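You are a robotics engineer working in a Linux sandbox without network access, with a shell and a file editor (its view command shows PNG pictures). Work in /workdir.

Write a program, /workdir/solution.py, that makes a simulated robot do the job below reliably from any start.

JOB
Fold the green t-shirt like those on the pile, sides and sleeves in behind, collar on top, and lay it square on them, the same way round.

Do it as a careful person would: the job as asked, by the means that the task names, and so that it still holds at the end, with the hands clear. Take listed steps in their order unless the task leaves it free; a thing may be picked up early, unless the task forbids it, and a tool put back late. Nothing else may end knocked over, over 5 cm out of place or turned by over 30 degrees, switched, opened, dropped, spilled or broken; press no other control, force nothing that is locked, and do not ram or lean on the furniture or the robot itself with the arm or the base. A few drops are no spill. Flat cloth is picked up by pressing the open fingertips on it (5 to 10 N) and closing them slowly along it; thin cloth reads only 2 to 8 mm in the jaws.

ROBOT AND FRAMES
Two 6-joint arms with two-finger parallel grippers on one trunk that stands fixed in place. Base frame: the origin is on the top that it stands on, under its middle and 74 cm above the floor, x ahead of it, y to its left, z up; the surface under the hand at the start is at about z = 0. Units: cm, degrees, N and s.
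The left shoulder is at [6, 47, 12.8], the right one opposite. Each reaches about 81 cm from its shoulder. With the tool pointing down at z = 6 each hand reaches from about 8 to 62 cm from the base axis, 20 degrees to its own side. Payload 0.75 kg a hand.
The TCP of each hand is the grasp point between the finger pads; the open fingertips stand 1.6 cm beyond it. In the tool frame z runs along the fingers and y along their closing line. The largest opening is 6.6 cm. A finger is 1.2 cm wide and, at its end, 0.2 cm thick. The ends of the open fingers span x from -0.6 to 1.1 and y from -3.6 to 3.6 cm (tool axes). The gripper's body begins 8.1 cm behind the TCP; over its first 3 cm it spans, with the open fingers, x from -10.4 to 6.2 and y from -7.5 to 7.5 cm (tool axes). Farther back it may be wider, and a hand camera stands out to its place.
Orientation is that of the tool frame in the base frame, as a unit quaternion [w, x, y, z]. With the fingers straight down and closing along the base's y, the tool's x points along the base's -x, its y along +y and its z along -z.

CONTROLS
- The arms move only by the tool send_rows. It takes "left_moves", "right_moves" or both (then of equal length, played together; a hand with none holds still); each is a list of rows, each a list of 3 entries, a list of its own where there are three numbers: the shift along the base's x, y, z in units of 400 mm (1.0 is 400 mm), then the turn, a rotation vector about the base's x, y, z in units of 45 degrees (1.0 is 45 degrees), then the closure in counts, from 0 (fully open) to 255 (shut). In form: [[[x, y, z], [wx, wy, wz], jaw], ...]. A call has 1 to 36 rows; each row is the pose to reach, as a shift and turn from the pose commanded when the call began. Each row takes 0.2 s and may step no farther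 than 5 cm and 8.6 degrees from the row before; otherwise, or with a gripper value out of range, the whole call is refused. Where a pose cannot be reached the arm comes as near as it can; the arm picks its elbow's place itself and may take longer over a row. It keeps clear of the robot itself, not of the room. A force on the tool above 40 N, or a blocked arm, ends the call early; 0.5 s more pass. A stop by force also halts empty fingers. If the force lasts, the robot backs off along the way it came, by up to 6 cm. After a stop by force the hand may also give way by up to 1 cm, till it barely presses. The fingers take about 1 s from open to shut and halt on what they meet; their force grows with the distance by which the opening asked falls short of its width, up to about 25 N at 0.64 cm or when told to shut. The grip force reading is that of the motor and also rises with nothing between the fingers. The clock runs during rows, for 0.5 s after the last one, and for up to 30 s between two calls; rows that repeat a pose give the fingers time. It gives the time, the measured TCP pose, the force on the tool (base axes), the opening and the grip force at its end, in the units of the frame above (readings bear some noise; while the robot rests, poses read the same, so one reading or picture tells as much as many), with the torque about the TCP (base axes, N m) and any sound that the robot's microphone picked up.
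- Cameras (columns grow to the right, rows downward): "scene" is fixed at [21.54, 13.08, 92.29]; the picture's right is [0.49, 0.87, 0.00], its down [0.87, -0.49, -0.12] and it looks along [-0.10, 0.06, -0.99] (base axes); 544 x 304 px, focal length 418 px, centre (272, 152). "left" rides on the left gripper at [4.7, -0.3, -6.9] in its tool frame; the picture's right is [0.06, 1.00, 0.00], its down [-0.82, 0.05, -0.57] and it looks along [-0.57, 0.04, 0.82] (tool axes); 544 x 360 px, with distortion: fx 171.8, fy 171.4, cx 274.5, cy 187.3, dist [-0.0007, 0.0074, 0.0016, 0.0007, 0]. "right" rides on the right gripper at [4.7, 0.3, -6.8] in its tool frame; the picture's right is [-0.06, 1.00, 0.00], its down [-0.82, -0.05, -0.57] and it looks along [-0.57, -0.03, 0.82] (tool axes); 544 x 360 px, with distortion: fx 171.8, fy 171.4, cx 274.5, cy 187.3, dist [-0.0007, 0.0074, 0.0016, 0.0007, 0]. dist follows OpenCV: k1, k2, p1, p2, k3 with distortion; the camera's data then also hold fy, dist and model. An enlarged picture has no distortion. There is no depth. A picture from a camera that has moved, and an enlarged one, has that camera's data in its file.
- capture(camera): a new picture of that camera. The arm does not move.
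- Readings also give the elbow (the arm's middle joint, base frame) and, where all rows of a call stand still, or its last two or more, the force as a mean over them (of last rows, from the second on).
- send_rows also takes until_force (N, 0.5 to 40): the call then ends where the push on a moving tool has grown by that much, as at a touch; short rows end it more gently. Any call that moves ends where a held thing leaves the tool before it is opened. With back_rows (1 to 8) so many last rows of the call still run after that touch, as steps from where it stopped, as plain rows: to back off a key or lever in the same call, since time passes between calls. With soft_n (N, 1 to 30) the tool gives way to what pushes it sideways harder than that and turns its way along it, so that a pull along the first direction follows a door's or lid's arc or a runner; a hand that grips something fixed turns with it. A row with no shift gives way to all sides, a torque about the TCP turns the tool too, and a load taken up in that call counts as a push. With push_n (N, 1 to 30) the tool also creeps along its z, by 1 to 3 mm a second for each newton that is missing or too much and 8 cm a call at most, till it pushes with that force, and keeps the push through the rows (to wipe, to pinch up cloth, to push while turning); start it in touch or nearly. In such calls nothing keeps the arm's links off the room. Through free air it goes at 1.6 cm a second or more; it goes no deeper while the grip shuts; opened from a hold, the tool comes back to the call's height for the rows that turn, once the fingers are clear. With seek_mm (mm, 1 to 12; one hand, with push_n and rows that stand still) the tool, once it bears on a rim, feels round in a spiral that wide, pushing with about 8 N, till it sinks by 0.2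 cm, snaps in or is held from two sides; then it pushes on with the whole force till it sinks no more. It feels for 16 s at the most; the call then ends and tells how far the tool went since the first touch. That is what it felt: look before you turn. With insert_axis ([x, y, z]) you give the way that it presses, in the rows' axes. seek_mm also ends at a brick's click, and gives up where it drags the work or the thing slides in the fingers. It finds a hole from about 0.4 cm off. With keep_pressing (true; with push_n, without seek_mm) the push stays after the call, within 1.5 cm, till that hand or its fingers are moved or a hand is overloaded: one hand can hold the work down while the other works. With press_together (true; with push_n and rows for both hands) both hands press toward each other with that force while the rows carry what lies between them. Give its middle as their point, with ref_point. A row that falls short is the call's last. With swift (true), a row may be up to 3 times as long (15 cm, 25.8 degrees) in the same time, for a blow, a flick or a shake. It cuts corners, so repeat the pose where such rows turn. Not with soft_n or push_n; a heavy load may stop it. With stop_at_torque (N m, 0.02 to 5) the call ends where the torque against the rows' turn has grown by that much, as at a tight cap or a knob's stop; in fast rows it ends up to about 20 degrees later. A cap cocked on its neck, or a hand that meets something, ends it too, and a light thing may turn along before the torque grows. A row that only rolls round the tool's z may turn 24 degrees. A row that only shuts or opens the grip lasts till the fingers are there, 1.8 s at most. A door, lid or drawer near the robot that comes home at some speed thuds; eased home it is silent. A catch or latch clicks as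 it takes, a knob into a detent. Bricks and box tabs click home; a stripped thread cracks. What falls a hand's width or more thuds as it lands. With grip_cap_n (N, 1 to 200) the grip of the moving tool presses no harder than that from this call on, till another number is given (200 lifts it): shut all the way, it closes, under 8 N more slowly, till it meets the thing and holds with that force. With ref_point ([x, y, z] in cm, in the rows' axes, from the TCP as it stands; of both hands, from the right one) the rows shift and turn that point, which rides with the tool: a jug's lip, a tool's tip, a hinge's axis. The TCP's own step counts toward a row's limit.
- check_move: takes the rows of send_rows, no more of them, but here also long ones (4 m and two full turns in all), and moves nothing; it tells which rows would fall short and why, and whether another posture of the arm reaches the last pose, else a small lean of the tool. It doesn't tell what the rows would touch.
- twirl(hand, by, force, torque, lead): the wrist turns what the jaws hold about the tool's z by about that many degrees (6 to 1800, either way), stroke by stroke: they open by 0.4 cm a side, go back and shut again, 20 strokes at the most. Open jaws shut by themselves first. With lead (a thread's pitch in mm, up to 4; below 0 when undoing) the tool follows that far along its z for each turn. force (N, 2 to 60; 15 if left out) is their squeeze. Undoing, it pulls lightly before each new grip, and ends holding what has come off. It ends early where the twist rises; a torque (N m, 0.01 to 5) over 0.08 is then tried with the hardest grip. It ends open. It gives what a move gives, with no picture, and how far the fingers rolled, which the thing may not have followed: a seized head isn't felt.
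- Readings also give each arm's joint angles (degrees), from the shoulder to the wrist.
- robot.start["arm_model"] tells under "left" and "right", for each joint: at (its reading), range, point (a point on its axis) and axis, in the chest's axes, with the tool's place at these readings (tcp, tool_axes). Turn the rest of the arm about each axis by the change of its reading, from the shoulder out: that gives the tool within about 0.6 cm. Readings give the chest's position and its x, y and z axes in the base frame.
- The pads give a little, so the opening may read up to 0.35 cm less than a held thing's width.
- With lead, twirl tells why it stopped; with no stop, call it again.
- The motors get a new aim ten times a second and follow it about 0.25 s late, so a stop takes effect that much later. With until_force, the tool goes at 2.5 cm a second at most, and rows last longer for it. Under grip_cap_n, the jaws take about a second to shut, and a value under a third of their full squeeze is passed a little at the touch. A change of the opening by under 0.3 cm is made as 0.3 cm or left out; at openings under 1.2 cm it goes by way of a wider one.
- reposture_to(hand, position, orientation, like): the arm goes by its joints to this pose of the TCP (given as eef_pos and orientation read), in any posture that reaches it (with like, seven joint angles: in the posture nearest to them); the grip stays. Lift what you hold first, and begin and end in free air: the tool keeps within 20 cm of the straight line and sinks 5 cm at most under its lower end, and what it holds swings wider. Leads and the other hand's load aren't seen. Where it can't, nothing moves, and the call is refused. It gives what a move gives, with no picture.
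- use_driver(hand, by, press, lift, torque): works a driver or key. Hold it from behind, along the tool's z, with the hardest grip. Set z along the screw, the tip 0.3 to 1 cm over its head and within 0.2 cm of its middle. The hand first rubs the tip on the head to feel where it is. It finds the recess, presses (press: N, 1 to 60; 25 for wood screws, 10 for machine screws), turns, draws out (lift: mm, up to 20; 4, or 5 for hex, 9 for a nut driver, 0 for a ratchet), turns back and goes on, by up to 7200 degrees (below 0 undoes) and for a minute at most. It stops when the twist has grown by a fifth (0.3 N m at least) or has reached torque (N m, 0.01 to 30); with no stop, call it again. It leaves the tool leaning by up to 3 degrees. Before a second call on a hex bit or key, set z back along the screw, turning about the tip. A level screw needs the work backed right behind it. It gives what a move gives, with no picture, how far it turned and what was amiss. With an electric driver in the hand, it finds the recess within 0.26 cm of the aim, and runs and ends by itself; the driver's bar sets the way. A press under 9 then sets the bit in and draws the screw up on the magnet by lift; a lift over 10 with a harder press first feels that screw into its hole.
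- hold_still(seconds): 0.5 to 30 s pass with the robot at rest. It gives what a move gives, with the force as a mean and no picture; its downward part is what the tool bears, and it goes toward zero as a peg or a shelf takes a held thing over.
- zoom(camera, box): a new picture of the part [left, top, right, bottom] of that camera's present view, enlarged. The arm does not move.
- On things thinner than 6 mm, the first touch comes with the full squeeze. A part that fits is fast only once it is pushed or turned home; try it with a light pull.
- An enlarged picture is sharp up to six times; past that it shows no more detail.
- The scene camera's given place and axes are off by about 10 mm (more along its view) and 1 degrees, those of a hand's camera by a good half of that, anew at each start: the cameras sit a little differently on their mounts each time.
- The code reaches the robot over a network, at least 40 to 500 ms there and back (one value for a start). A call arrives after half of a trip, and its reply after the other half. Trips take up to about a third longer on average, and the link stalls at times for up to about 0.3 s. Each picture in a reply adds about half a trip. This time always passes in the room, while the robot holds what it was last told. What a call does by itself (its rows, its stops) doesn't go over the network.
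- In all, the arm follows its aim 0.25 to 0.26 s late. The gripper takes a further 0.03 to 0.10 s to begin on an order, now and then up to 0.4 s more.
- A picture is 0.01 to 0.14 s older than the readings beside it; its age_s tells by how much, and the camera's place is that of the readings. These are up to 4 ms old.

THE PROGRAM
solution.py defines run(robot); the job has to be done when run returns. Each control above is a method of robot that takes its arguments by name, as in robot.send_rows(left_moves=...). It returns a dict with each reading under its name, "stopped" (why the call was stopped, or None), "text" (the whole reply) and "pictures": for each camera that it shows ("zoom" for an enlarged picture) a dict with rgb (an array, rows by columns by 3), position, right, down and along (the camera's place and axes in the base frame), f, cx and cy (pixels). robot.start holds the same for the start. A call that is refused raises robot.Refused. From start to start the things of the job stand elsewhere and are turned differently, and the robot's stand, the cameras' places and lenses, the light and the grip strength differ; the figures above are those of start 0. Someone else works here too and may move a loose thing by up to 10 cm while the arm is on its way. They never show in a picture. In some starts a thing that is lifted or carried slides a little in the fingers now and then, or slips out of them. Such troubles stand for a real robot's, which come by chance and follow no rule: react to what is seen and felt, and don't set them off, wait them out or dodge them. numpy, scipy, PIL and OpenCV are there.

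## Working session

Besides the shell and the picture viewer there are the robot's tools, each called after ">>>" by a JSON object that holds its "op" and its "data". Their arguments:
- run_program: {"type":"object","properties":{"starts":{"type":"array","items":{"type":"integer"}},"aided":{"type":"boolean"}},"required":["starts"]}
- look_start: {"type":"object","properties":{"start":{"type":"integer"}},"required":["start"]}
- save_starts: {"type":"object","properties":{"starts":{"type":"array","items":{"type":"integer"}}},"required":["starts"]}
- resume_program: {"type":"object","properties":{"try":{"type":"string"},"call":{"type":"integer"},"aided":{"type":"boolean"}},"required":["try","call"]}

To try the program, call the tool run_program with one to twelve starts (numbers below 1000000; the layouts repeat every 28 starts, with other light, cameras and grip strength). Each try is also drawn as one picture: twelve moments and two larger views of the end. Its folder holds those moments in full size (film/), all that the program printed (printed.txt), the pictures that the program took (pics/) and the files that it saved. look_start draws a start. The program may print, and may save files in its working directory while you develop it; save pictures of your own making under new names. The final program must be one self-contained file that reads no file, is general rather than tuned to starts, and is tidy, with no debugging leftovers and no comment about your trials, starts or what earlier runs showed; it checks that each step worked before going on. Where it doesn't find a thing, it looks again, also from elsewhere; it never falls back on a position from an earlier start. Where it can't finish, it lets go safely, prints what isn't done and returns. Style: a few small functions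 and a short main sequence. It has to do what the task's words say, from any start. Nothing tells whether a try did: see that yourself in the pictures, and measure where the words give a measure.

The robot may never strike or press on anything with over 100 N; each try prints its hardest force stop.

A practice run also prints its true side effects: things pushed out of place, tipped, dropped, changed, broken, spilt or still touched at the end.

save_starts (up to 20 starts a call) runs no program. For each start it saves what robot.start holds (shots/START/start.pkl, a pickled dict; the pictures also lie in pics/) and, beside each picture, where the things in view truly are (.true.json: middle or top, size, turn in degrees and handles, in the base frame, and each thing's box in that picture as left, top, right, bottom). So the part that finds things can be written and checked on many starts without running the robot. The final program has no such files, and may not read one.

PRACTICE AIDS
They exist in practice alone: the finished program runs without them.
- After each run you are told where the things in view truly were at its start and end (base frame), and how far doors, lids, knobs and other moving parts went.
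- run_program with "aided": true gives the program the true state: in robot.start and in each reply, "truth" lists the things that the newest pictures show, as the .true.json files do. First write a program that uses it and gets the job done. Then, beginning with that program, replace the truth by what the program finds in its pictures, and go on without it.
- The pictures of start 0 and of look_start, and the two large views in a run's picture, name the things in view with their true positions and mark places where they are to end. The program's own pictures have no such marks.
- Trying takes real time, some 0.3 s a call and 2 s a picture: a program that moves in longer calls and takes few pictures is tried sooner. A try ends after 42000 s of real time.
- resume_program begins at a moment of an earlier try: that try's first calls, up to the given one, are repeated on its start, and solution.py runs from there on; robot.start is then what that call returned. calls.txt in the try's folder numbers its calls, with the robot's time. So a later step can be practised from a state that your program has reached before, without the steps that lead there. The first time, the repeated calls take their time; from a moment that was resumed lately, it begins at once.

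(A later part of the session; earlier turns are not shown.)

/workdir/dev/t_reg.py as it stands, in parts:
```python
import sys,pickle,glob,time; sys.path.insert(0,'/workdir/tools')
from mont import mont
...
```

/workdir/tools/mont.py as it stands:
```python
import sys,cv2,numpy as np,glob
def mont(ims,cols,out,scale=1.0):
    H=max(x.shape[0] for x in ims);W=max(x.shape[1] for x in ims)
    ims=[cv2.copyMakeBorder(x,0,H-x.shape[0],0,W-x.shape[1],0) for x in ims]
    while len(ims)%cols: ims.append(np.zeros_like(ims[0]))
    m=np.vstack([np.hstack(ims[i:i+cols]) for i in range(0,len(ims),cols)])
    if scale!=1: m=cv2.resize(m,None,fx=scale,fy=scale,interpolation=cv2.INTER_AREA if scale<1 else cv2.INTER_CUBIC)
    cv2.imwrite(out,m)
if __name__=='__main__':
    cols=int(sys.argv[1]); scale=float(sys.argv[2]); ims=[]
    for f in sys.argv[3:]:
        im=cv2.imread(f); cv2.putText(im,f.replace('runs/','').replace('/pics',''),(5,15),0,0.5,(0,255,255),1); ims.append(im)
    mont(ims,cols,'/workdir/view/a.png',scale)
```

```bash
cd /workdir; for d in runs/010_start2 runs/010_start5 runs/011_start0 runs/011_start25 runs/010_start1; do echo == $d; grep -v "own=" $d/log.txt | cut -c1-260 | head -34; done; ls -la --time-style=full-iso runs/010_start2/log.txt runs/011_start8/log.txt runs/011_start16/log.txt runs/010_start2/solution.py runs/011_start8/solution.py
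```

```text
== runs/010_start2
START 2 {'CROSS': {'left': (-15, 30), 'right': (45, 30)}, 'INSET': 2.8, 'CARRY_HEIGHT': 22, 'SIDE': 43, 'DEPTH': 2.8}
#1 park rows=8 t=2.2 real=6/6 | l [30.0, 52.0, 24.0, -50.0, 0.0, 0.0] err=[-0.1, -0.1, 0.5, 0.2, 0.1, -0.6] F=[-1.5, 0.8, 1.4] w=6.6 | r [40.0, -47.0, 20.0, 0.0, 0.0, 0.0] err=[-0.1, 0.1, 0.3, -0.1, 0.1, -0.0] F=[-1.3, 0.8, 0.0] w=6.6
#2 cap left t=None real=1/7
#3 cap right t=None real=1/8
#4 cap scene t=None real=1/9
#5 park rows=2 t=3.8 real=2/12 | r [40.0, -47.0, 20.0, 0.0, 0.0, 0.0] err=[0.0, 0.0, 0.2, -0.1, 0.2, -0.0] F=[-0.7, -0.7, 1.0] w=6.6
#6 cap scene t=None real=1/13
#7 check t=None real=1/13
#8 pinch.lineup rows=12 t=7.1 real=6/20 | l [2.5, 16.7, 8.6, 2.3, 0.0, 0.0] err=[0.1, 0.0, -0.0, -0.2, 0.2, 0.2] F=[-0.2, -1.2, 1.6] w=6.6
#9 cap left t=None real=1/21
REG left 7 [-1.6 -0.3] 1.0
#10 pinch.lineup rows=1 t=8.2 real=2/23 | l [4.1, 17.0, 4.6, 2.3, 0.0, 0.0] err=[-0.1, 0.1, -0.1, -0.1, 0.2, 0.0] F=[0.4, -0.7, 1.8] w=6.6
#11 cap left t=None real=1/24
REG left 3 [-1.4 -0.3] 1.0
#12 takesleeve.pinch rows=3 t=9.8 real=24/49 | l [3.9, 17.0, -0.4, 2.3, 0.0, 0.0] err=[0.1, -0.1, 2.0, -0.2, 0.1, -0.3] F=[-1.1, -0.3, 6.0] w=6.58
    !! stopped in row 3 (left hand): the force on the tool passed its limit at 50 N (the readings are from after the stop); the commanded pose is now the measured one
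FAILED stopped in row 3 (left hand): the force on the tool passed its limit at 50 N (the readings are from after the stop); the commanded pose is now the measured one
#13 cap scene t=None real=5/54
== runs/010_start5
START 5 {'CROSS': {'left': (-15, 30), 'right': (45, 30)}, 'INSET': 2.8, 'CARRY_HEIGHT': 15, 'SIDE': 42, 'SHOVE': 2}
#1 park rows=8 t=2.2 real=5/5 | l [30.0, 52.0, 24.0, -50.0, 0.0, 0.0] err=[-0.1, 0.2, 0.1, 0.1, -1.0, -0.8] F=[3.0, 0.6, 3.2] w=6.6 | r [40.0, -47.0, 20.0, 0.0, 0.0, 0.0] err=[-0.1, 0.1, 0.2, 0.1, -0.1, -0.0] F=[-1.6, -0.2, 0.5] w=6.6
#2 cap left t=None real=1/6
#3 cap right t=None real=1/7
#4 cap scene t=None real=1/8
#5 park rows=2 t=3.6 real=2/11 | r [40.0, -47.0, 20.0, 0.0, 0.0, 0.0] err=[0.0, 0.1, 0.1, 0.1, 0.0, 0.0] F=[-0.4, 0.6, 1.3] w=6.6
#6 cap scene t=None real=1/11
#7 check t=None real=0/12
#8 pinch.lineup rows=11 t=6.5 real=6/18 | l [12.0, 18.6, 8.6, 1.2, 0.0, 0.0] err=[-0.1, 0.0, 0.3, -0.1, 0.7, 0.9] F=[0.6, -0.5, 1.6] w=6.6
#9 cap left t=None real=1/19
REG left 7 [2.8 0.6] 1.0
#10 pinch.lineup rows=2 t=7.7 real=3/22 | l [9.2, 18.0, 4.6, 1.2, 0.0, 0.0] err=[0.0, 0.1, 0.2, 0.1, 0.3, 0.1] F=[0.6, -1.5, 2.3] w=6.6
#11 cap left t=None real=1/23
REG left 3 [2.8 0.5] 1.0
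#12 takesleeve.pinch rows=3 t=9.3 real=29/52 | l [9.2, 18.1, -0.4, 1.2, 0.0, 0.0] err=[0.1, -1.0, 2.2, 0.3, 1.0, -2.9] F=[0.3, 0.6, 6.6] w=6.56
    !! stopped in row 3 (left hand): the force on the tool passed its limit at 67 N (the readings are from after the stop); the commanded pose is now the measured one
FAILED stopped in row 3 (left hand): the force on the tool passed its limit at 67 N (the readings are from after the stop); the commanded pose is now the measured one
#13 cap scene t=None real=4/55
== runs/011_start0
START 0 {'CROSS': {'left': (-15, 30), 'right': (45, 30)}, 'INSET': 2.8, 'CARRY_HEIGHT': 18, 'SIDE': 42}
#1 park rows=11 t=3.1 real=7/7 | l [30.0, 52.0, 24.0, -50.0, 0.0, 0.0] err=[0.1, 0.0, 0.1, 0.5, -0.8, -0.9] F=[4.3, 1.3, 2.5] w=6.6 | r [40.0, -47.0, 20.0, 0.0, 0.0, 0.0] err=[-0.6, -0.2, 0.4, -0.3, -0.9, 1.1] F=[-4.8, -0.2, -2.5] w=6.6
#2 cap left t=None real=2/9
#3 cap right t=None real=2/11
#4 cap scene t=None real=2/13
#5 survey rows=10 t=8.4 real=7/20 | r [14.0, -22.0, 40.0, 0.0, 0.9, 2.9] err=[0.4, -0.0, 0.2, 0.2, 0.7, -0.4] F=[-1.6, -2.2, -4.5] w=6.6
#6 cap right t=None real=2/22
#7 park rows=10 t=12.3 real=7/30 | r [40.0, -47.0, 20.0, 0.0, 0.0, 0.0] err=[-0.3, 0.2, 0.1, -0.1, -0.7, 0.7] F=[-4.7, 0.4, -2.2] w=6.6
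#8 cap scene t=None real=2/32
#9 check t=None real=2/34
#10 pinch.lineup rows=13 t=17.1 real=8/41 | l [8.9, 4.2, 8.6, -18.2, 0.0, 0.0] err=[-0.1, -0.0, 0.2, -0.3, 0.9, 0.7] F=[-0.2, -0.8, 1.6] w=6.6
#11 cap left t=None real=2/43
REG left 7 [-0.5  1.2] 1.0
#12 pinch.lineup rows=1 t=19.2 real=3/47 | l [9.4, 3.0, 4.6, -18.2, 0.0, 0.0] err=[-0.0, 0.1, 0.0, 0.2, 0.4, 0.5] F=[-0.9, -1.1, 1.2] w=6.6
#13 cap left t=None real=3/50
REG left 3 [-0.3  1.2] 1.0
#14 takesleeve.pinch rows=3 t=21.7 real=19/69 | l [9.2, 3.1, -0.4, -18.2, 0.0, 0.0] err=[0.0, 0.0, 2.1, 0.5, 0.0, -0.5] F=[-0.7, 8.5, 27.8] w=6.6
    !! left hand out of reach, approached as far as the arm can: row 3 (row 3: the arm would meet the robot's body; short by 0.9 cm and 0.0 degrees)
#15 takesleeve.pinch rows=1 t=24.4 real=116/185 | l [9.2, 3.1, 1.7, -17.7, 0.0, -0.5] err=[-0.2, -0.8, 0.0, -0.4, -0.3, -2.0] F=[-0.1, -1.3, 16.1] w=0.45
GRASP {'left': ([9.2, 3.1, 1.6, -18.2, 0.0, 0.0], 0.45)}
#16 takehem.layinline rows=36 t=32.8 real=225/410 | l [35.9, 6.2, 52.2, -68.8, 36.3, -49.6] err=[0.5, -0.9, -2.4, -0.3, -1.0, 1.3] F=[3.1, -5.1, 4.5] w=0.4
#17 takehem.layinline rows=22 t=38.2 real=149/558 | l [38.0, 59.0, 5.0, -90.0, 0.0, 0.0] err=[-0.2, -0.1, -0.8, -0.2, -0.5, 0.2] F=[0.3, -0.3, 0.9] w=0.4
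#18 cap scene t=None real=14/572
#19 takehem.layinline rows=23 t=44.6 real=115/687 | l [30.0, 14.0, 62.0, -90.0, 43.2, -59.4] err=[0.7, -0.6, -1.5, -0.8, -0.9, 1.6] F=[2.2, -3.2, 5.7] w=0.38 | r [40.0, -47.0, 20.0, 0.0, 0.0, 0.0] err=[0.1, -0.0, 0.1, 0.0, 0.2, 0.5] F=[1.4, 0.3, 1.1] w=6.6
#20 takehem.layinline rows=14 t=48.4 real=70/757 | l [30.0, 14.0, 62.0, -90.0, 43.2, -59.4] err=[-0.1, 0.2, -0.1, -0.2, 0.1, 0.1] F=[-0.2, -0.4, -0.9] w=0.38
#21 takehem.layinline rows=36 t=56.6 real=162/919 | l [37.7, 40.7, 27.7, -86.7, 0.0, 0.0] err=[0.1, 0.3, -0.1, 0.8, -0.5, -0.5] F=[5.0, -1.2, 2.5] w=0.38
#22 takehem.layinline rows=7 t=59.0 real=49/967 | l [38.0, 59.0, 5.0, -90.0, 0.0, 0.0] err=[-0.3, 0.2, 0.5, 0.3, 0.1, -0.9] F=[0.7, -0.9, 2.7] w=0.38
#23 cap scene t=None real=11/979
#24 takehem.layinline rows=22 t=65.2 real=146/1125 | l [30.0, 14.0, 62.0, -90.0, 43.2, -59.4] err=[0.3, -0.5, -0.8, -0.1, -0.8, 1.0] F=[-0.6, -0.2, -0.8] w=0.35 | r [40.0, -47.0, 20.0, 0.0, 0.0, 0.0] err=[0.1, -0.1, 0.0, 0.0, 0.2, 0.1] F=[-0.5, -0.4, -0.3] w=6
#25 takehem.layinline rows=14 t=69.2 real=86/1212 | l [30.0, 14.0, 62.0, -90.0, 43.2, -59.4] err=[-0.1, 0.4, -0.2, 0.0, -0.0, 0.4] F=[-1.3, 2.0, -5.8] w=0.35
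#26 takehem.layinline rows=36 t=77.4 real=213/1424 | l [37.7, 40.7, 27.7, -86.7, 0.0, 0.0] err=[0.1, 0.1, 0.3, 0.6, -0.1, -0.6] F=[3.5, -1.7, 2.2] w=0.35
#27 takehem.layinline rows=7 t=79.8 real=63/1487 | l [38.0, 59.0, 5.0, -90.0, 0.0, 0.0] err=[-0.3, 0.1, 0.9, 0.6, 0.8, -1.5] F=[0.0, -0.1, 1.6] w=0.35
#28 cap scene t=None real=13/1500
#29 takehem.layinline rows=22 t=86.0 real=187/1687 | l [30.0, 14.0, 62.0, -90.0, 43.2, -59.4] err=[0.5, -0.5, -0.7, -0.4, -0.4, 1.2] F=[0.7, -1.6, 1.8] w=0.35 | r [40.0, -47.0, 20.0, 0.0, 0.0, 0.0] err=[0.1, -0.1, -0.0, 0.1, 0.1, 0.0] F=[0.9, -0.4, 0.4] w=6.6
== runs/011_start25
START 25 {'CROSS': {'left': (-15, 30), 'right': (45, 30)}, 'INSET': 3.6, 'CARRY_HEIGHT': 18, 'SIDE': 41}
#1 park rows=8 t=2.2 real=5/5 | l [30.0, 52.0, 24.0, -50.0, 0.0, 0.0] err=[0.1, 0.0, 0.1, 0.1, -0.9, -0.8] F=[2.1, 0.9, 1.9] w=6.6 | r [40.0, -47.0, 20.0, 0.0, 0.0, 0.0] err=[-0.1, 0.0, 0.2, -0.1, -0.1, 0.0] F=[-1.7, 0.0, 0.8] w=6.6
#2 cap left t=None real=1/6
#3 cap right t=None real=1/8
#4 cap scene t=None real=1/9
#5 park rows=2 t=4.1 real=2/11 | r [40.0, -47.0, 20.0, 0.0, 0.0, 0.0] err=[0.1, 0.0, 0.2, -0.1, 0.6, -0.0] F=[0.6, -0.3, 1.4] w=6.6
#6 cap scene t=None real=1/12
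#7 check t=None real=1/13
    !! left hand would fall short: row 5 (row 5: the arm would meet the robot's body; short by 0.5 cm and 0.0 degrees; no clear posture reaches the last pose from here; it does with the tool turned by [-14.0, -4.0, 0.0] degrees about the base axes)
#8 check t=None real=1/14
    !! left hand would fall short: row 5 (row 5: the arm would meet the robot's body; short by 0.7 cm and 0.0 degrees; no clear posture reaches the last pose from here; it does with the tool turned by [-14.0, -4.0, 1.0] degrees about the base axes)
#9 check t=None real=1/14
#10 pinch.lineup rows=13 t=8.0 real=7/21 | l [2.6, 10.9, 8.7, 15.1, 5.8, 1.6] err=[-0.1, -0.0, 0.4, -0.1, 0.5, 1.0] F=[0.1, -0.5, 1.7] w=6.6
#11 cap left t=None real=2/23
REG left 7 [1.3 1.6] 0.98
#12 pinch.lineup rows=1 t=9.2 real=2/25 | l [1.3, 9.3, 4.7, 15.1, 5.8, 1.6] err=[0.2, 0.4, 0.7, 0.0, 0.2, 0.4] F=[-0.5, -1.5, 0.9] w=6.6
    !! left hand out of reach, approached as far as the arm can: row 1 (row 1: the arm would meet the robot's body; short by 0.6 cm and 0.0 degrees)
#13 cap left t=None real=1/27
REG left 3 [1.2 1.4] 0.85
#14 takesleeve.pinch rows=3 t=10.4 real=2/29 | l [1.3, 9.5, -0.3, 15.1, 5.8, 1.6] err=[0.1, 0.2, 5.6, 0.0, 0.2, 0.4] F=[0.2, -0.4, 1.9] w=6.6
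    !! left hand out of reach, approached as far as the arm can: row 1 (row 1: the arm would meet the robot's body; short by 2.2 cm and 0.0 degrees)
#15 takesleeve.pinch rows=2 t=11.2 real=2/31 | l [1.3, 9.5, -0.3, 15.1, 5.8, 1.6] err=[0.1, 0.2, 5.6, 0.0, 0.2, 0.4] F=[0.1, -0.7, 1.0] w=6.6
    !! left hand out of reach, approached as far as the arm can: row 1 (row 1: the arm would meet the robot's body; short by 3.9 cm and 0.0 degrees)
#16 takesleeve.pinch rows=2 t=12.1 real=2/33 | l [1.3, 9.5, -0.3, 15.1, 5.8, 1.6] err=[0.1, 0.2, 5.6, 0.0, 0.2, 0.4] F=[0.2, 0.2, 2.0] w=6.6
    !! left hand out of reach, approached as far as the arm can: row 1 (row 1: the arm would meet the robot's body; short by 2.8 cm and 0.0 degrees)
#17 takesleeve.pinch rows=2 t=12.9 real=2/35 | l [1.3, 9.5, -0.3, 15.1, 5.8, 1.6] err=[0.1, 0.2, 5.5, 0.0, 0.2, 0.4] F=[-0.1, -0.2, 1.8] w=6.6
    !! left hand out of reach, approached as far as the arm can: row 1 (row 1: the arm would meet the robot's body; short by 2.8 cm and 0.0 degrees)
#18 takesleeve.pinch rows=2 t=13.8 real=2/37 | l [1.3, 9.5, -0.3, 15.1, 5.8, 1.6] err=[0.2, 0.3, 5.5, 0.0, 0.3, 0.5] F=[-0.1, 0.1, 1.8] w=6.6
    !! left hand out of reach, approached as far as the arm can: row 1 (row 1: the arm would meet the robot's body; short by 2.8 cm and 0.0 degrees)
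#19 takesleeve.pinch rows=2 t=14.7 real=2/38 | l [1.3, 9.5, -0.3, 15.1, 5.8, 1.6] err=[0.2, 0.3, 5.5, 0.0, 0.3, 0.5] F=[0.5, -0.5, 1.6] w=6.6
    !! left hand out of reach, approached as far as the arm can: row 1 (row 1: the arm would meet the robot's body; short by 2.8 cm and 0.0 degrees)
#20 takesleeve.pinch rows=2 t=15.5 real=2/41 | l [1.3, 9.5, -0.3, 15.1, 5.8, 1.6] err=[0.2, 0.3, 5.5, 0.0, 0.3, 0.5] F=[0.4, 0.6, 0.8] w=6.6
    !! left hand out of reach, approached as far as the arm can: row 1 (row 1: the arm would meet the robot's body; short by 2.7 cm and 0.0 degrees)
#21 takesleeve.pinch rows=2 t=16.4 real=2/43 | l [1.3, 9.5, -0.3, 15.1, 5.8, 1.6] err=[0.2, 0.3, 5.5, 0.0, 0.3, 0.5] F=[0.7, -0.1, 1.7] w=6.6
== runs/010_start1
START 1 {'CROSS': {'left': (-15, 30), 'right': (45, 30)}, 'INSET': 2.8, 'CARRY_HEIGHT': 11, 'SIDE': 41}
#1 park rows=8 t=2.3 real=5/5 | l [30.0, 52.0, 24.0, -50.0, 0.0, 0.0] err=[0.1, -0.0, 0.3, 0.1, -0.2, -0.8] F=[0.9, -0.7, 1.7] w=6.6 | r [40.0, -47.0, 20.0, 0.0, 0.0, 0.0] err=[-0.1, -0.0, 0.3, 0.1, 0.3, 0.0] F=[-0.4, 0.0, 0.8] w=6.6
#2 cap left t=None real=2/7
#3 cap right t=None real=2/9
#4 cap scene t=None real=1/10
#5 park rows=2 t=4.7 real=3/13 | r [40.0, -47.0, 20.0, 0.0, 0.0, 0.0] err=[0.0, 0.0, 0.2, 0.1, 0.3, 0.0] F=[0.1, -0.2, 2.1] w=6.6
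#6 cap scene t=None real=1/14
#7 takesleeve.survey rows=11 t=8.1 real=7/21 | l [14.0, 14.0, 40.0, 0.0, 1.1, -4.4] err=[0.1, 0.3, -0.5, -0.3, -0.0, 0.8] F=[-0.4, 3.8, -4.2] w=6.6
#8 cap left t=None real=1/22
#9 takesleeve.survey rows=2 t=9.7 real=3/25 | l [14.0, 14.0, 40.0, 0.0, 1.1, -4.4] err=[0.2, -0.0, 0.0, 0.2, 0.1, 0.5] F=[-0.2, 3.3, -3.8] w=6.6
#10 cap left t=None real=1/27
#11 takesleeve.survey rows=3 t=11.5 real=3/30 | l [22.0, 14.8, 40.0, 0.0, 2.7, -5.4] err=[-0.1, -0.1, -0.0, 0.2, -0.2, 0.3] F=[-2.6, 3.7, -5.0] w=6.6
#12 cap left t=None real=2/32
FAILED the shirt is partly hidden
#13 cap scene t=None real=2/34
-rw-r--r-- 1 agent agent  2076 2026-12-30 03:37:00.286635341 +0000 runs/010_start2/log.txt
-rw-r--r-- 1 agent agent 41008 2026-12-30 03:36:04.369207905 +0000 runs/010_start2/solution.py
-rw-r--r-- 1 agent agent 11135 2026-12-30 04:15:59.382530295 +0000 runs/011_start16/log.txt
-rw-r--r-- 1 agent agent  2351 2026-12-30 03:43:09.010618782 +0000 runs/011_start8/log.txt
-rw-r--r-- 1 agent agent 41008 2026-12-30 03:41:44.301178685 +0000 runs/011_start8/solution.py
```

```bash
cd /workdir; cat runs/011_start16/log.txt | cut -c1-330; grep -h REG runs/01[01]_start*/log.txt | head -70 | awk '{printf "%s | ", $0; if (NR%2==0) print ""}'
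```

```text
START 16 {'CROSS': {'left': (-15, 30), 'right': (45, 30)}, 'INSET': 2.8, 'CARRY_HEIGHT': 26, 'SIDE': 43, 'CROSS_OPENING': 6.6}
#1 park rows=8 t=2.6 real=6/6 | l [30.0, 52.0, 24.0, -50.0, 0.0, 0.0] err=[-0.1, -0.0, 0.3, -0.1, -0.4, -0.7] F=[0.1, -0.1, 2.1] w=6.59 | r [40.0, -47.0, 20.0, 0.0, 0.0, 0.0] err=[0.0, 0.0, 0.2, -0.1, 0.2, 0.1] F=[1.4, 0.7, 1.0] w=6.59
      own=[[16.5, 12.0, 0.6], [11.2, 13.1, 0.2], [15.5, 18.5, 0.1], [-1.3, 12.1, 0.7]] neck=[7.8, 19.3, 0.2]
#2 cap left t=None real=2/8
#3 cap right t=None real=2/10
#4 cap scene t=None real=2/13
#5 park rows=2 t=6.4 real=4/16 | r [40.0, -47.0, 20.0, 0.0, 0.0, 0.0] err=[0.0, 0.0, 0.1, -0.1, 0.3, 0.1] F=[2.5, 0.9, 1.7] w=6.59
      own=[[16.5, 12.0, 0.6], [11.2, 13.1, 0.2], [15.5, 18.5, 0.1], [-1.3, 12.1, 0.7]] neck=[7.8, 19.3, 0.2]
#6 cap scene t=None real=2/18
#7 check t=None real=2/20
#8 pinch.lineup rows=12 t=11.1 real=7/27 | l [1.7, 14.9, 8.6, 19.0, 0.0, 0.0] err=[-0.0, 0.1, 0.1, 0.3, 0.4, 0.6] F=[0.8, -0.5, 2.0] w=6.59
      own=[[16.5, 12.0, 0.6], [11.2, 13.1, 0.2], [15.5, 18.5, 0.1], [-1.3, 12.1, 0.7]] neck=[7.8, 19.3, 0.2]
#9 cap left t=None real=2/29
REG left 7 [0.8 3.6] 1.0
#10 pinch.lineup rows=2 t=13.5 real=4/33 | l [1.0, 11.3, 4.6, 19.0, 0.0, 0.0] err=[0.2, 0.7, -0.4, -0.2, 0.4, 1.2] F=[0.6, 3.4, -0.2] w=6.59
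      own=[[16.5, 12.0, 0.6], [11.2, 13.1, 0.2], [15.5, 18.5, 0.1], [-1.3, 12.1, 0.7]] neck=[7.8, 19.3, 0.2]
#11 cap left t=None real=2/35
REG left 3 [0.9 3.6] 0.97
#12 takesleeve.pinch rows=3 t=15.7 real=14/50 | l [0.8, 11.3, -0.4, 19.0, 0.0, 0.0] err=[0.0, -0.3, 2.3, -0.0, -0.0, -0.6] F=[-0.5, -0.6, 1.5] w=6.59
    !! left hand out of reach, approached as far as the arm can: row 2 (row 2: the arm would meet the robot's body; short by 0.3 cm and 0.0 degrees)
      own=[[16.5, 12.0, 0.6], [11.2, 13.1, 0.2], [15.5, 18.5, 0.1], [-1.3, 12.1, 0.7]] neck=[7.8, 19.3, 0.2]
#13 takesleeve.pinch rows=1 t=16.9 real=48/98 | l [0.8, 11.3, -0.4, 19.0, 0.0, 0.0] err=[0.0, -0.3, 2.3, -0.0, -0.0, -0.6] F=[0.2, -0.9, 1.5] w=6.59
    !! left hand out of reach, approached as far as the arm can: row 1 (row 1: the arm would meet the robot's body; short by 2.4 cm and 1.0 degrees)
      own=[[16.5, 12.0, 0.6], [11.2, 13.1, 0.2], [15.5, 18.5, 0.1], [-1.3, 12.1, 0.7]] neck=[7.8, 19.3, 0.2]
#14 takesleeve.pinch rows=1 t=19.4 real=87/185 | l [0.9, 11.0, 1.9, 19.0, -0.0, -0.6] err=[-0.1, 0.1, -0.2, 0.2, 0.0, 0.0] F=[0.0, -1.3, 1.8] w=0.35
      own=[[16.5, 12.0, 0.6], [11.2, 13.1, 0.2], [15.5, 18.5, 0.1], [-0.8, 11.3, 1.5]] neck=[7.8, 19.3, 0.2]
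GRASP {'left': ([0.8, 11.3, 1.6, 19.0, 0.0, 0.0], 0.35)}
#15 takehem.layinline rows=36 t=27.6 real=207/392 | l [35.5, 1.0, 56.0, -65.0, 42.1, -65.7] err=[0.5, -1.3, -1.7, 0.2, -1.7, 1.2] F=[4.0, -7.4, 5.0] w=0.35
      own=[[39.8, -4.6, 18.4], [33.3, -1.4, 1.8], [41.8, 7.7, 7.3], [37.1, 0.6, 51.9]] neck=[37.5, -0.3, 30.9]
#16 takehem.layinline rows=25 t=33.6 real=148/539 | l [38.0, 59.0, 5.0, -90.0, 0.0, 0.0] err=[-0.1, -0.2, 0.2, 0.5, -0.6, -0.0] F=[1.4, -0.1, 1.9] w=0.35
      own=[[37.8, 23.2, 2.5], [33.6, 4.5, 0.2], [40.0, 20.5, 0.7], [38.2, 60.6, 4.6]] neck=[35.8, 41.7, 0.2]
#17 cap scene t=None real=15/554
#18 check t=None real=15/569
#19 pinch.lineup rows=14 t=38.7 real=69/638 | r [31.2, 9.8, 8.9, 32.5, 20.2, 12.9] err=[-0.2, -0.1, -0.3, 0.2, 0.0, -0.5] F=[-0.8, 1.1, 1.3] w=4.4
      own=[[37.8, 23.2, 2.5], [33.6, 4.5, 0.2], [40.0, 20.5, 0.7], [38.1, 60.5, 4.5]] neck=[35.8, 41.7, 0.2]
#20 cap right t=None real=9/647
REG right 7 [-0.7  2.5] 1.0
#21 pinch.lineup rows=1 t=40.7 real=27/674 | r [32.7, 10.9, 4.9, 32.5, 20.2, 12.9] err=[-0.2, -0.6, -0.7, 0.1, -0.1, -1.2] F=[-2.1, -7.8, -0.4] w=4.4
      own=[[37.8, 23.2, 2.5], [33.6, 4.5, 0.2], [40.0, 20.5, 0.7], [38.1, 60.6, 4.4]] neck=[35.8, 41.7, 0.2]
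#22 cap right t=None real=10/684
REG right 3 [-1.   2.6] 0.98
#23 takehem.pinch rows=3 t=43.1 real=33/717 | r [33.1, 10.8, -0.1, 32.5, 20.2, 12.9] err=[0.2, 0.8, 1.8, -0.4, 1.1, 1.9] F=[1.4, 3.4, 14.3] w=4.37
      own=[[37.9, 23.2, 2.5], [33.6, 4.9, 0.2], [40.0, 20.5, 0.7], [38.0, 60.6, 4.4]] neck=[35.8, 41.7, 0.2]
#24 takehem.pinch rows=1 t=49.3 real=123/840 | r [33.1, 10.8, -0.1, 32.5, 20.2, 12.9] err=[-0.1, 1.0, 1.8, 0.5, 1.1, 2.6] F=[0.9, 6.7, 12.9] w=0.51
      own=[[38.0, 23.1, 2.5], [32.1, 7.7, 0.2], [40.0, 20.5, 0.7], [38.0, 60.6, 4.3]] neck=[35.8, 41.7, 0.2]
GRASP {'right': ([33.1, 10.8, 1.9, 32.5, 20.2, 12.9], 0.51)}
#25 spread rows=30 t=56.3 real=134/974 | l [14.0, 32.0, 4.0, -90.0, 0.0, 0.0] err=[0.2, 0.1, -0.0, -0.4, 0.0, 0.3] F=[0.8, -2.0, 0.2] w=0.35 | r [14.0, -16.0, 9.5, 90.0, 0.0, 0.0] err=[0.3, 0.3, 0.4, 0.0, -1.1, 0.1] F=[1.4, 4.9, -0.7] w=0.46
      own=[[24.3, -1.6, 0.2], [15.4, -19.9, 4.4], [46.4, -5.2, 0.8], [14.4, 34.6, 3.5]] neck=[37.0, 21.2, 0.2]
#26 spread.release rows=1 t=58.2 real=40/1014 | l [14.1, 32.0, 4.0, -90.2, 0.0, 0.2] err=[-0.1, 0.1, -0.1, -0.2, -0.1, 0.4] F=[1.4, -2.7, 0.9] w=6.59
      own=[[24.5, -2.4, 0.2], [15.4, -19.9, 4.4], [46.3, -5.5, 0.8], [10.6, 31.7, 0.6]] neck=[36.6, 20.6, 0.2]
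#27 spread.release rows=2 t=59.6 real=43/1056 | l [14.1, 32.0, 12.0, -90.2, 0.0, 0.2] err=[-0.3, 0.3, -0.7, -0.1, -0.3, 0.8] F=[0.2, 0.1, -2.3] w=6.59
      own=[[24.5, -2.4, 0.2], [15.4, -19.9, 4.4], [46.3, -5.5, 0.8], [10.6, 31.7, 0.6]] neck=[36.6, 20.6, 0.2]
#28 spread rows=10 t=62.6 real=83/1140 | l [30.0, 52.0, 24.0, -50.0, 0.0, 0.0] err=[-0.1, -0.2, -0.2, -0.3, 0.1, -0.4] F=[-2.0, -0.3, -2.0] w=6.59
      own=[[24.5, -2.4, 0.2], [15.4, -19.9, 4.4], [46.3, -5.5, 0.8], [10.6, 31.7, 0.6]] neck=[36.6, 20.6, 0.2]
#29 cap scene t=None real=13/1153
#30 check t=None real=22/1175
#31 pinch.lineup rows=17 t=68.4 real=128/1304 | l [41.9, 10.7, 8.6, -161.2, 0.0, 0.0] err=[0.1, 0.1, 0.2, 0.6, -0.7, 0.1] F=[0.1, -0.9, 2.5] w=4.4
      own=[[24.5, -2.4, 0.2], [15.5, -20.0, 4.4], [46.3, -5.5, 0.8], [10.6, 31.7, 0.6]] neck=[36.6, 20.6, 0.2]
#32 cap left t=None real=16/1320
REG left 7 [-0.1  2.9] 1.0
#33 pinch.lineup rows=1 t=70.4 real=44/1363 | l [41.5, 10.7, 4.6, -161.2, 0.0, 0.0] err=[0.0, 0.1, 0.2, -0.0, -0.2, 0.1] F=[0.6, -1.1, 2.5] w=4.4
      own=[[24.5, -2.4, 0.2], [15.5, -20.0, 4.4], [46.3, -5.5, 0.8], [10.6, 31.7, 0.6]] neck=[36.6, 20.6, 0.2]
#34 cap left t=None real=17/1380
REG left 3 [0.1 2.8] 1.0
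#35 takeshoulder.pinch rows=3 t=72.8 real=59/1439 | l [41.2, 10.8, -0.4, -161.2, 0.0, 0.0] err=[0.6, -0.4, 2.1, 0.5, 1.4, -1.5] F=[-0.7, 1.3, 27.4] w=4.48
      own=[[24.5, -2.5, 0.2], [15.5, -20.0, 4.4], [46.3, -6.0, 0.8], [10.6, 31.7, 0.6]] neck=[36.8, 20.2, 0.2]
#36 takeshoulder.pinch rows=1 t=78.8 real=177/1616 | l [41.2, 10.8, -0.4, -161.2, 0.0, 0.0] err=[0.8, -0.4, 2.1, 0.2, 2.1, -2.1] F=[-0.6, 1.3, 24.4] w=0.68
      own=[[24.5, -2.5, 0.2], [15.5, -20.0, 4.4], [46.5, -4.5, 0.9], [12.4, 31.5, 0.6]] neck=[38.0, 18.6, 0.2]
GRASP {'left': ([41.2, 10.8, 1.6, -161.2, 0.0, 0.0], 0.68)}
#37 foldsides rows=24 t=84.7 real=144/1759 | l [47.0, 38.4, 45.0, -90.0, 28.4, -5.9] err=[0.2, -0.4, -0.6, -0.3, -0.8, 0.2] F=[-4.2, 0.5, -6.4] w=0.35 | r [47.0, -4.6, 45.0, 90.0, 42.0, 43.5] err=[0.7, 1.1, -1.7, 0.4, -2.3, -0.6] F=[2.5, 3.9, 0.6] w=0.46
      own=[[48.8, -5.0, 16.2], [50.5, -4.2, 36.7], [50.2, 31.2, 28.8], [46.6, 32.1, 6.7]] neck=[49.1, 39.8, 34.3]
#38 cap scene t=None real=9/1768
#39 foldsides rows=29 t=92.2 real=156/1924 | l [38.0, 38.4, 3.0, -90.0, 0.0, -0.0] err=[-0.7, -0.5, -0.0, -0.8, -0.2, 0.4] F=[-3.8, -1.4, 0.8] w=0.35 | r [38.0, -4.6, 3.0, 90.0, 0.0, 0.0] err=[-0.8, 0.2, -0.0, 0.3, -0.7, 0.4] F=[-3.4, -2.3, 1.3] w=0.46
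      own=[[25.5, -6.5, 0.2], [34.7, -7.1, 0.2], [26.7, 29.4, 1.0], [35.7, 29.4, 0.1]] neck=[29.0, 39.8, 0.2]
#40 foldsides.release rows=1 t=94.0 real=48/1972 | l [38.0, 38.4, 3.0, -90.0, 0.0, 0.0] err=[-0.6, -0.1, -0.0, -0.2, -0.2, 0.6] F=[-3.6, 0.3, 0.6] w=4.35 | r [38.0, -4.6, 3.0, 90.0, 0.0, 0.0] err=[-0.2, -0.0, -0.2, -0.2, -0.9, 0.2] F=[-3.5, -5.8, 0.6] w=4.46
      own=[[25.5, -7.0, 0.2], [34.8, -7.1, 0.2], [26.9, 28.6, 0.9], [35.8, 28.2, 0.1]] neck=[29.4, 38.9, 0.2]
#41 foldsides.release rows=2 t=95.4 real=30/2002 | l [38.0, 38.4, 11.0, -90.0, 0.0, 0.0] err=[-0.5, -0.1, -1.0, -0.2, -1.1, 0.9] F=[-0.8, -0.3, -2.8] w=4.35 | r [38.0, -4.6, 11.0, 90.0, 0.0, 0.0] err=[-0.2, 0.0, -1.7, 0.2, -1.9, -1.1] F=[0.4, 1.0, -2.5] w=4.46
      own=[[25.5, -7.0, 0.2], [34.8, -7.1, 0.2], [26.9, 28.6, 0.9], [35.8, 28.2, 0.1]] neck=[29.4, 38.9, 0.2]
#42 foldsides.park rows=15 t=99.5 real=12/2014 | l [30.0, 52.0, 24.0, -50.0, 0.0, 0.0] err=[0.6, -0.1, 0.4, -0.3, 0.3, 0.5] F=[3.0, 0.6, 0.7] w=6.59 | r [40.0, -47.0, 20.0, 0.0, 0.0, 0.0] err=[0.3, 0.4, 0.9, -0.1, 0.1, -1.1] F=[4.0, -0.3, 1.2] w=6.59
      own=[[25.5, -7.0, 0.2], [34.8, -7.1, 0.2], [26.9, 28.6, 0.9], [35.8, 28.2, 0.1]] neck=[29.4, 38.9, 0.2]
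#43 cap scene t=None real=3/2016
STRIP Oblong(middle=array([29.33278415, 18.48075103]), up=array([0.03708756, 0.99931202]), length=np.float64(47.44377513943251), width=np.float64(20.106830779544236), sticks_out=np.float64(1.104208439645964))
#44 cap scene t=None real=2/2019
PILE Oblong(middle=array([ 12.71467675, -18.15722951]), up=array([ 0.98395498, -0.17841693]), length=np.float64(23.36332764800383), width=np.float64(20.32100554560808), sticks_out=np.float64(0.36946902886383626))
#45 layonpile rows=12 t=104.6 real=8/2027 | l [26.0, -2.0, 22.0, -115.3, 1.7, -4.2] err=[0.0, 0.2, -0.3, 0.3, 0.2, 0.5] F=[-2.9, 6.8, -3.0] w=6.59 | r [28.0, -32.0, 22.0, -55.3, 0.0, 0.0] err=[0.3, -0.1, 0.8, -0.3, -0.1, -2.2] F=[3.0, 1.8, 1.3] w=6.59
      own=[[25.5, -7.0, 0.2], [34.8, -7.1, 0.2], [26.9, 28.6, 0.9], [35.8, 28.2, 0.1]] neck=[29.4, 38.9, 0.2]
#46 check t=None real=1/2028
#47 check t=None real=1/2029
DROPS {'left': [3.0, -13.0, 7.0, -115.0, 0.0, -20.0], 'right': [2.0, -27.0, 7.0, -55.0, 0.0, 0.0]}
#48 layonpile.lineup rows=8 t=108.2 real=6/2035 | l [3.3, -13.0, 12.9, -115.3, 0.0, -20.0] err=[-0.1, -0.0, -0.4, -0.3, 0.7, 0.5] F=[0.7, -4.5, 1.0] w=6.59 | r [2.3, -26.7, 12.7, -55.3, 0.0, 0.0] err=[0.1, -0.1, 0.9, -0.2, 0.7, -0.6] F=[0.5, 0.3, 2.1] w=6.59
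      own=[[25.5, -7.0, 0.2], [34.8, -7.1, 0.2], [26.9, 28.6, 0.9], [35.8, 28.2, 0.1]] neck=[29.4, 38.9, 0.2]
#49 cap left t=None real=3/2038
REG left 6 [0.1 3.5] 0.82
#50 cap right t=None real=2/2041
REG right 6 [-0.3  5.1] 0.76
#51 layonpile.lineup rows=1 t=111.2 real=4/2044 | l [3.7, -13.2, 9.9, -115.3, 0.0, -20.0] err=[0.1, -0.0, 0.6, 0.5, 0.6, -0.4] F=[0.8, -0.9, 2.7] w=6.59 | r [2.2, -28.8, 9.7, -55.3, 0.0, 0.0] err=[0.2, 0.1, 0.2, -0.0, 0.5, -0.9] F=[-0.4, 3.4, 0.9] w=6.59
      own=[[25.5, -7.0, 0.2], [34.8, -7.1, 0.2], [26.9, 28.6, 0.9], [35.8, 28.2, 0.1]] neck=[29.4, 38.9, 0.2]
#52 cap left t=None real=2/2046
REG left 3 [0.2 3.4] 0.83
#53 cap right t=None real=2/2049
REG right 3 [-0.5  5. ] 0.76
#54 layonpile rows=3 t=114.2 real=4/2053 | l [11.7, -13.1, 18.9, -115.3, 0.0, -20.0] err=[0.3, 0.0, -0.4, 0.3, 0.2, 0.2] F=[-1.9, 9.5, -1.7] w=6.59 | r [10.4, -28.7, 18.7, -55.3, 0.0, 0.0] err=[-0.3, -0.2, -0.7, 0.3, -0.3, -0.6] F=[0.4, 0.4, -2.3] w=6.59
      own=[[25.5, -7.0, 0.2], [34.8, -7.1, 0.2], [26.9, 28.6, 0.9], [35.8, 28.2, 0.1]] neck=[29.4, 38.9, 0.2]
#55 check t=None real=2/2055
FAILED the right hand cannot get there
#56 cap scene t=None real=2/2056
REG left 7 [-1.   1.4] 0.98 | REG left 3 [-0.7  1.6] 0.97 | 
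REG left 7 [3.7 0.3] 0.94 | REG left 3 [3.8 0.1] 0.93 | 
REG left 7 [-1.6 -0.3] 1.0 | REG left 3 [-1.4 -0.3] 1.0 | 
REG left 7 [-0.6  0.5] 0.99 | REG left 3 [-0.4  0.4] 1.0 | 
REG left 7 [-2.3  0.3] 1.0 | REG left 3 [-2. -0.] 0.98 | 
REG left 7 [1.6 0.5] 0.99 | REG left 3 [1.6 0.5] 1.0 | 
REG left 7 [-3.  -2.4] 1.0 | REG left 3 [-3.1 -2.2] 1.0 | 
REG left 7 [2.8 0.6] 1.0 | REG left 3 [2.8 0.5] 1.0 | 
REG left 7 [ 2.  -0.7] 0.99 | REG left 3 [ 2.  -0.9] 1.0 | 
REG left 7 [-0.2  1.5] 0.96 | REG left 3 [0.  1.6] 0.94 | 
REG left 7 [ 0.3 -1.8] 1.0 | REG left 3 [ 0.6 -1.9] 1.0 | 
REG left 7 [-0.5  1.2] 1.0 | REG left 3 [-0.3  1.2] 1.0 | 
REG left 7 [-1.3  1.8] 1.0 | REG left 3 [-1.2  1.7] 1.0 | 
REG left 7 [-0.  -0.6] 1.0 | REG left 3 [ 0.1 -0.6] 1.0 | 
REG left 7 [-0.9  4.1] 1.0 | REG left 3 [-0.7  4.1] 0.99 | 
REG left 7 [-0.4 -0.4] 1.0 | REG left 3 [-0.5 -0.5] 1.0 | 
REG left 7 [0.8 3.6] 1.0 | REG left 3 [0.9 3.6] 0.97 | 
REG right 7 [-0.7  2.5] 1.0 | REG right 3 [-1.   2.6] 0.98 | 
REG left 7 [-0.1  2.9] 1.0 | REG left 3 [0.1 2.8] 1.0 | 
REG left 6 [0.1 3.5] 0.82 | REG right 6 [-0.3  5.1] 0.76 | 
REG left 3 [0.2 3.4] 0.83 | REG right 3 [-0.5  5. ] 0.76 | 
REG left 7 [0.9 0.3] 1.0 | REG left 3 [0.9 0.2] 1.0 | 
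REG left 7 [-0.1 -0.1] 1.0 | REG left 3 [-0.  -0.2] 1.0 | 
REG left 7 [-0.2  1. ] 1.0 | REG left 3 [0.2 0.9] 1.0 | 
REG left 7 [1.3 1.6] 0.98 | REG left 3 [1.2 1.4] 0.85 | 
REG left 7 [-3.5  0.6] 1.0 | REG left 3 [-3.4  0.6] 1.0 | 
REG left 7 [0.5 1.9] 0.92 | REG left 3 [0.6 1.9] 0.89 | 
```

View /workdir/runs/011_start16/film.png

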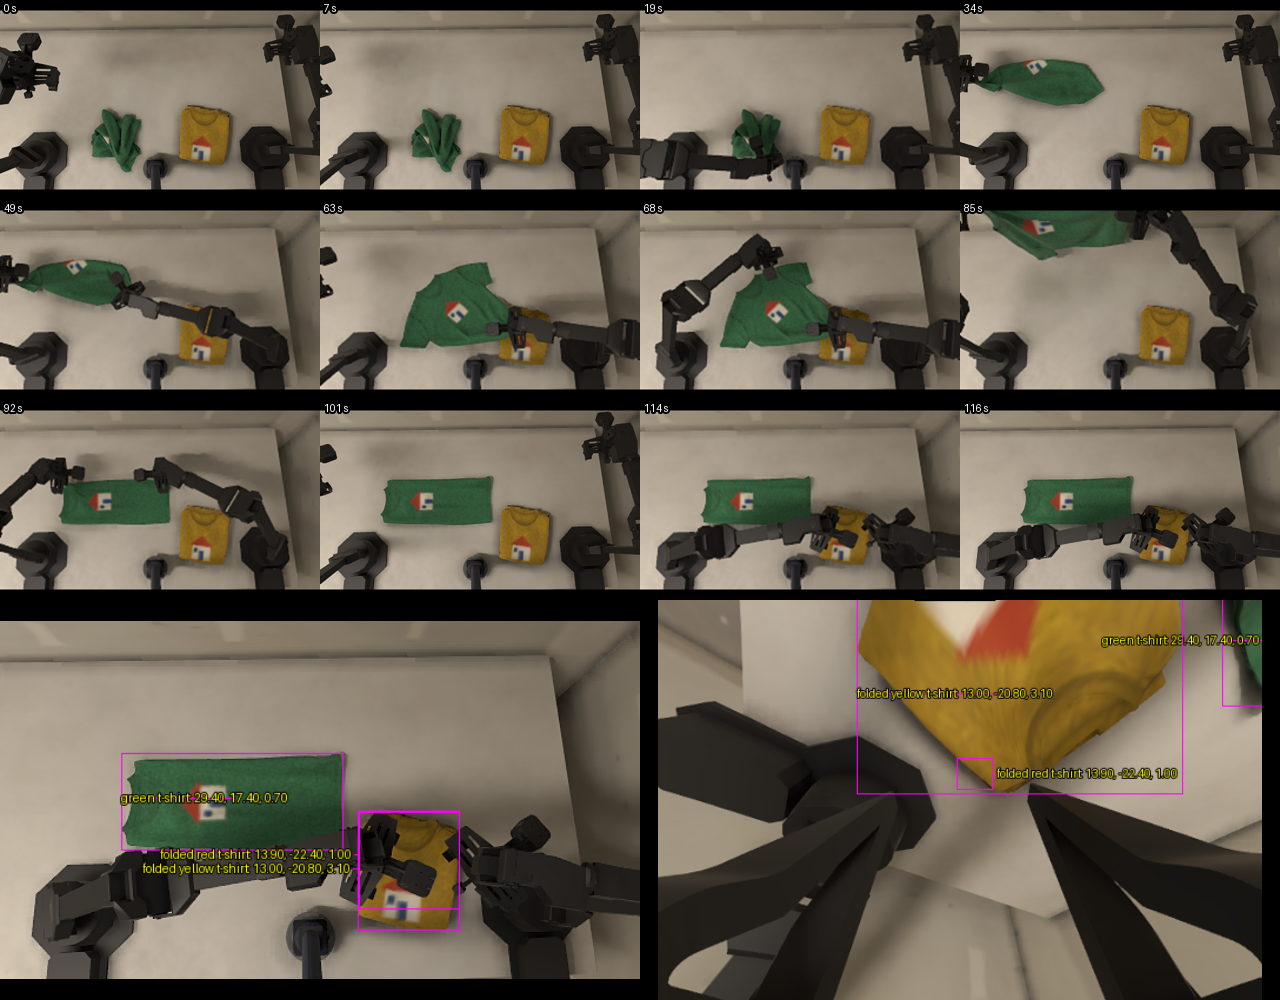

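```bash
cd /workdir; cat > tools/show.py <<'E'
"""show.py out cols scale files...: raw pictures of pkl files"""
import sys,pickle,cv2,numpy as np; sys.path.insert(0,'/workdir/tools')
from mont import mont
ims=[]
for f in sys.argv[4:]:
    im=cv2.resize(np.ascontiguousarray(pickle.load(open(f,'rb'))['pic']['rgb'][...,::-1]),None,fx=float(sys.argv[3]),fy=float(sys.argv[3]),interpolation=cv2.INTER_CUBIC)
    im=np.pad(im,((0,int(360*float(sys.argv[3]))-im.shape[0]+1),(0,0),(0,0)))[:int(360*float(sys.argv[3]))]
    cv2.putText(im,f.split('runs/')[-1][:-4].replace('_start','/'),(4,14),0,.45,(0,0,255),1); ims.append(im)
mont(ims,int(sys.argv[2]),sys.argv[1])
E
python3 tools/show.py view/a.png 3 1.1 runs/010_start1/00[68]*.pkl runs/010_start1/012*.pkl runs/011_start0/006*.pkl runs/011_start0/*survey_scene.pkl; grep own= runs/011_start0/log.txt | sed -n '8,40p' | cut -c1-150
```

```text
      own=[[38.3, -0.5, 14.3], [29.4, 4.9, 0.2], [42.4, 6.8, 3.5], [36.0, 7.1, 48.1]] neck=[35.1, 10.6, 28.6]
      own=[[46.7, 24.7, 0.6], [26.2, 11.0, 0.2], [43.6, 17.7, 0.1], [38.2, 61.3, 4.0]] neck=[38.3, 42.2, 0.4]
      own=[[33.6, 4.6, 25.6], [23.6, 9.0, 8.9], [35.3, 11.2, 14.3], [31.0, 15.1, 58.9]] neck=[27.6, 14.1, 39.2]
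      own=[[31.1, 7.8, 26.3], [24.8, 16.0, 10.0], [35.6, 18.3, 15.9], [30.1, 15.8, 60.3]] neck=[27.0, 16.8, 40.8]
      own=[[41.2, 17.1, 2.5], [27.8, 6.3, 0.2], [41.7, 11.2, 0.1], [37.7, 43.1, 27.6]] neck=[36.4, 35.7, 2.5]
      own=[[42.6, 23.2, 2.2], [25.9, 10.6, 0.2], [42.1, 16.3, 0.1], [38.1, 61.7, 5.4]] neck=[36.4, 40.3, 0.2]
      own=[[33.0, 5.5, 26.1], [24.3, 6.2, 9.4], [35.1, 11.3, 14.8], [30.5, 15.2, 59.6]] neck=[27.0, 13.8, 39.4]
      own=[[32.2, 9.5, 26.1], [26.4, 13.6, 9.7], [36.2, 18.2, 15.7], [30.2, 16.0, 60.2]] neck=[26.5, 17.0, 40.4]
      own=[[40.5, 18.3, 2.5], [28.9, 2.9, 0.2], [41.4, 12.1, 0.1], [37.7, 42.9, 27.8]] neck=[37.8, 36.9, 2.5]
      own=[[40.7, 23.0, 2.5], [25.2, 10.1, 0.2], [39.8, 15.9, 0.1], [38.1, 61.5, 5.7]] neck=[40.1, 40.5, 0.2]
      own=[[32.4, 5.7, 25.9], [24.7, 4.6, 9.4], [34.8, 10.4, 14.7], [31.1, 15.0, 59.7]] neck=[27.1, 13.5, 39.2]
      own=[[31.0, 10.3, 26.1], [24.9, 12.7, 9.8], [35.2, 17.4, 15.7], [30.4, 15.8, 60.4]] neck=[26.6, 17.1, 40.5]
      own=[[39.2, 18.0, 2.4], [27.8, 3.3, 0.2], [41.6, 10.9, 0.1], [37.9, 43.0, 27.4]] neck=[36.6, 35.8, 2.5]
      own=[[39.7, 23.0, 2.3], [24.4, 11.1, 0.2], [40.2, 14.9, 0.1], [38.5, 61.7, 5.4]] neck=[38.7, 39.1, 0.4]
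      own=[[31.4, 5.8, 25.4], [24.1, 5.2, 8.9], [35.6, 10.0, 14.4], [31.0, 15.2, 59.7]] neck=[27.0, 15.4, 39.3]
      own=[[29.4, 3.5, 26.9], [22.3, 4.1, 10.2], [32.6, 6.6, 15.3], [30.7, 15.6, 60.6]] neck=[26.7, 16.3, 40.4]
      own=[[37.3, 18.0, 2.4], [27.8, 9.2, 0.2], [40.9, 9.5, 0.1], [37.8, 43.1, 27.3]] neck=[37.5, 35.1, 2.5]
      own=[[38.1, 23.3, 2.4], [27.5, 15.1, 0.2], [40.6, 14.0, 0.1], [38.2, 61.7, 5.1]] neck=[38.9, 38.6, 0.4]
```

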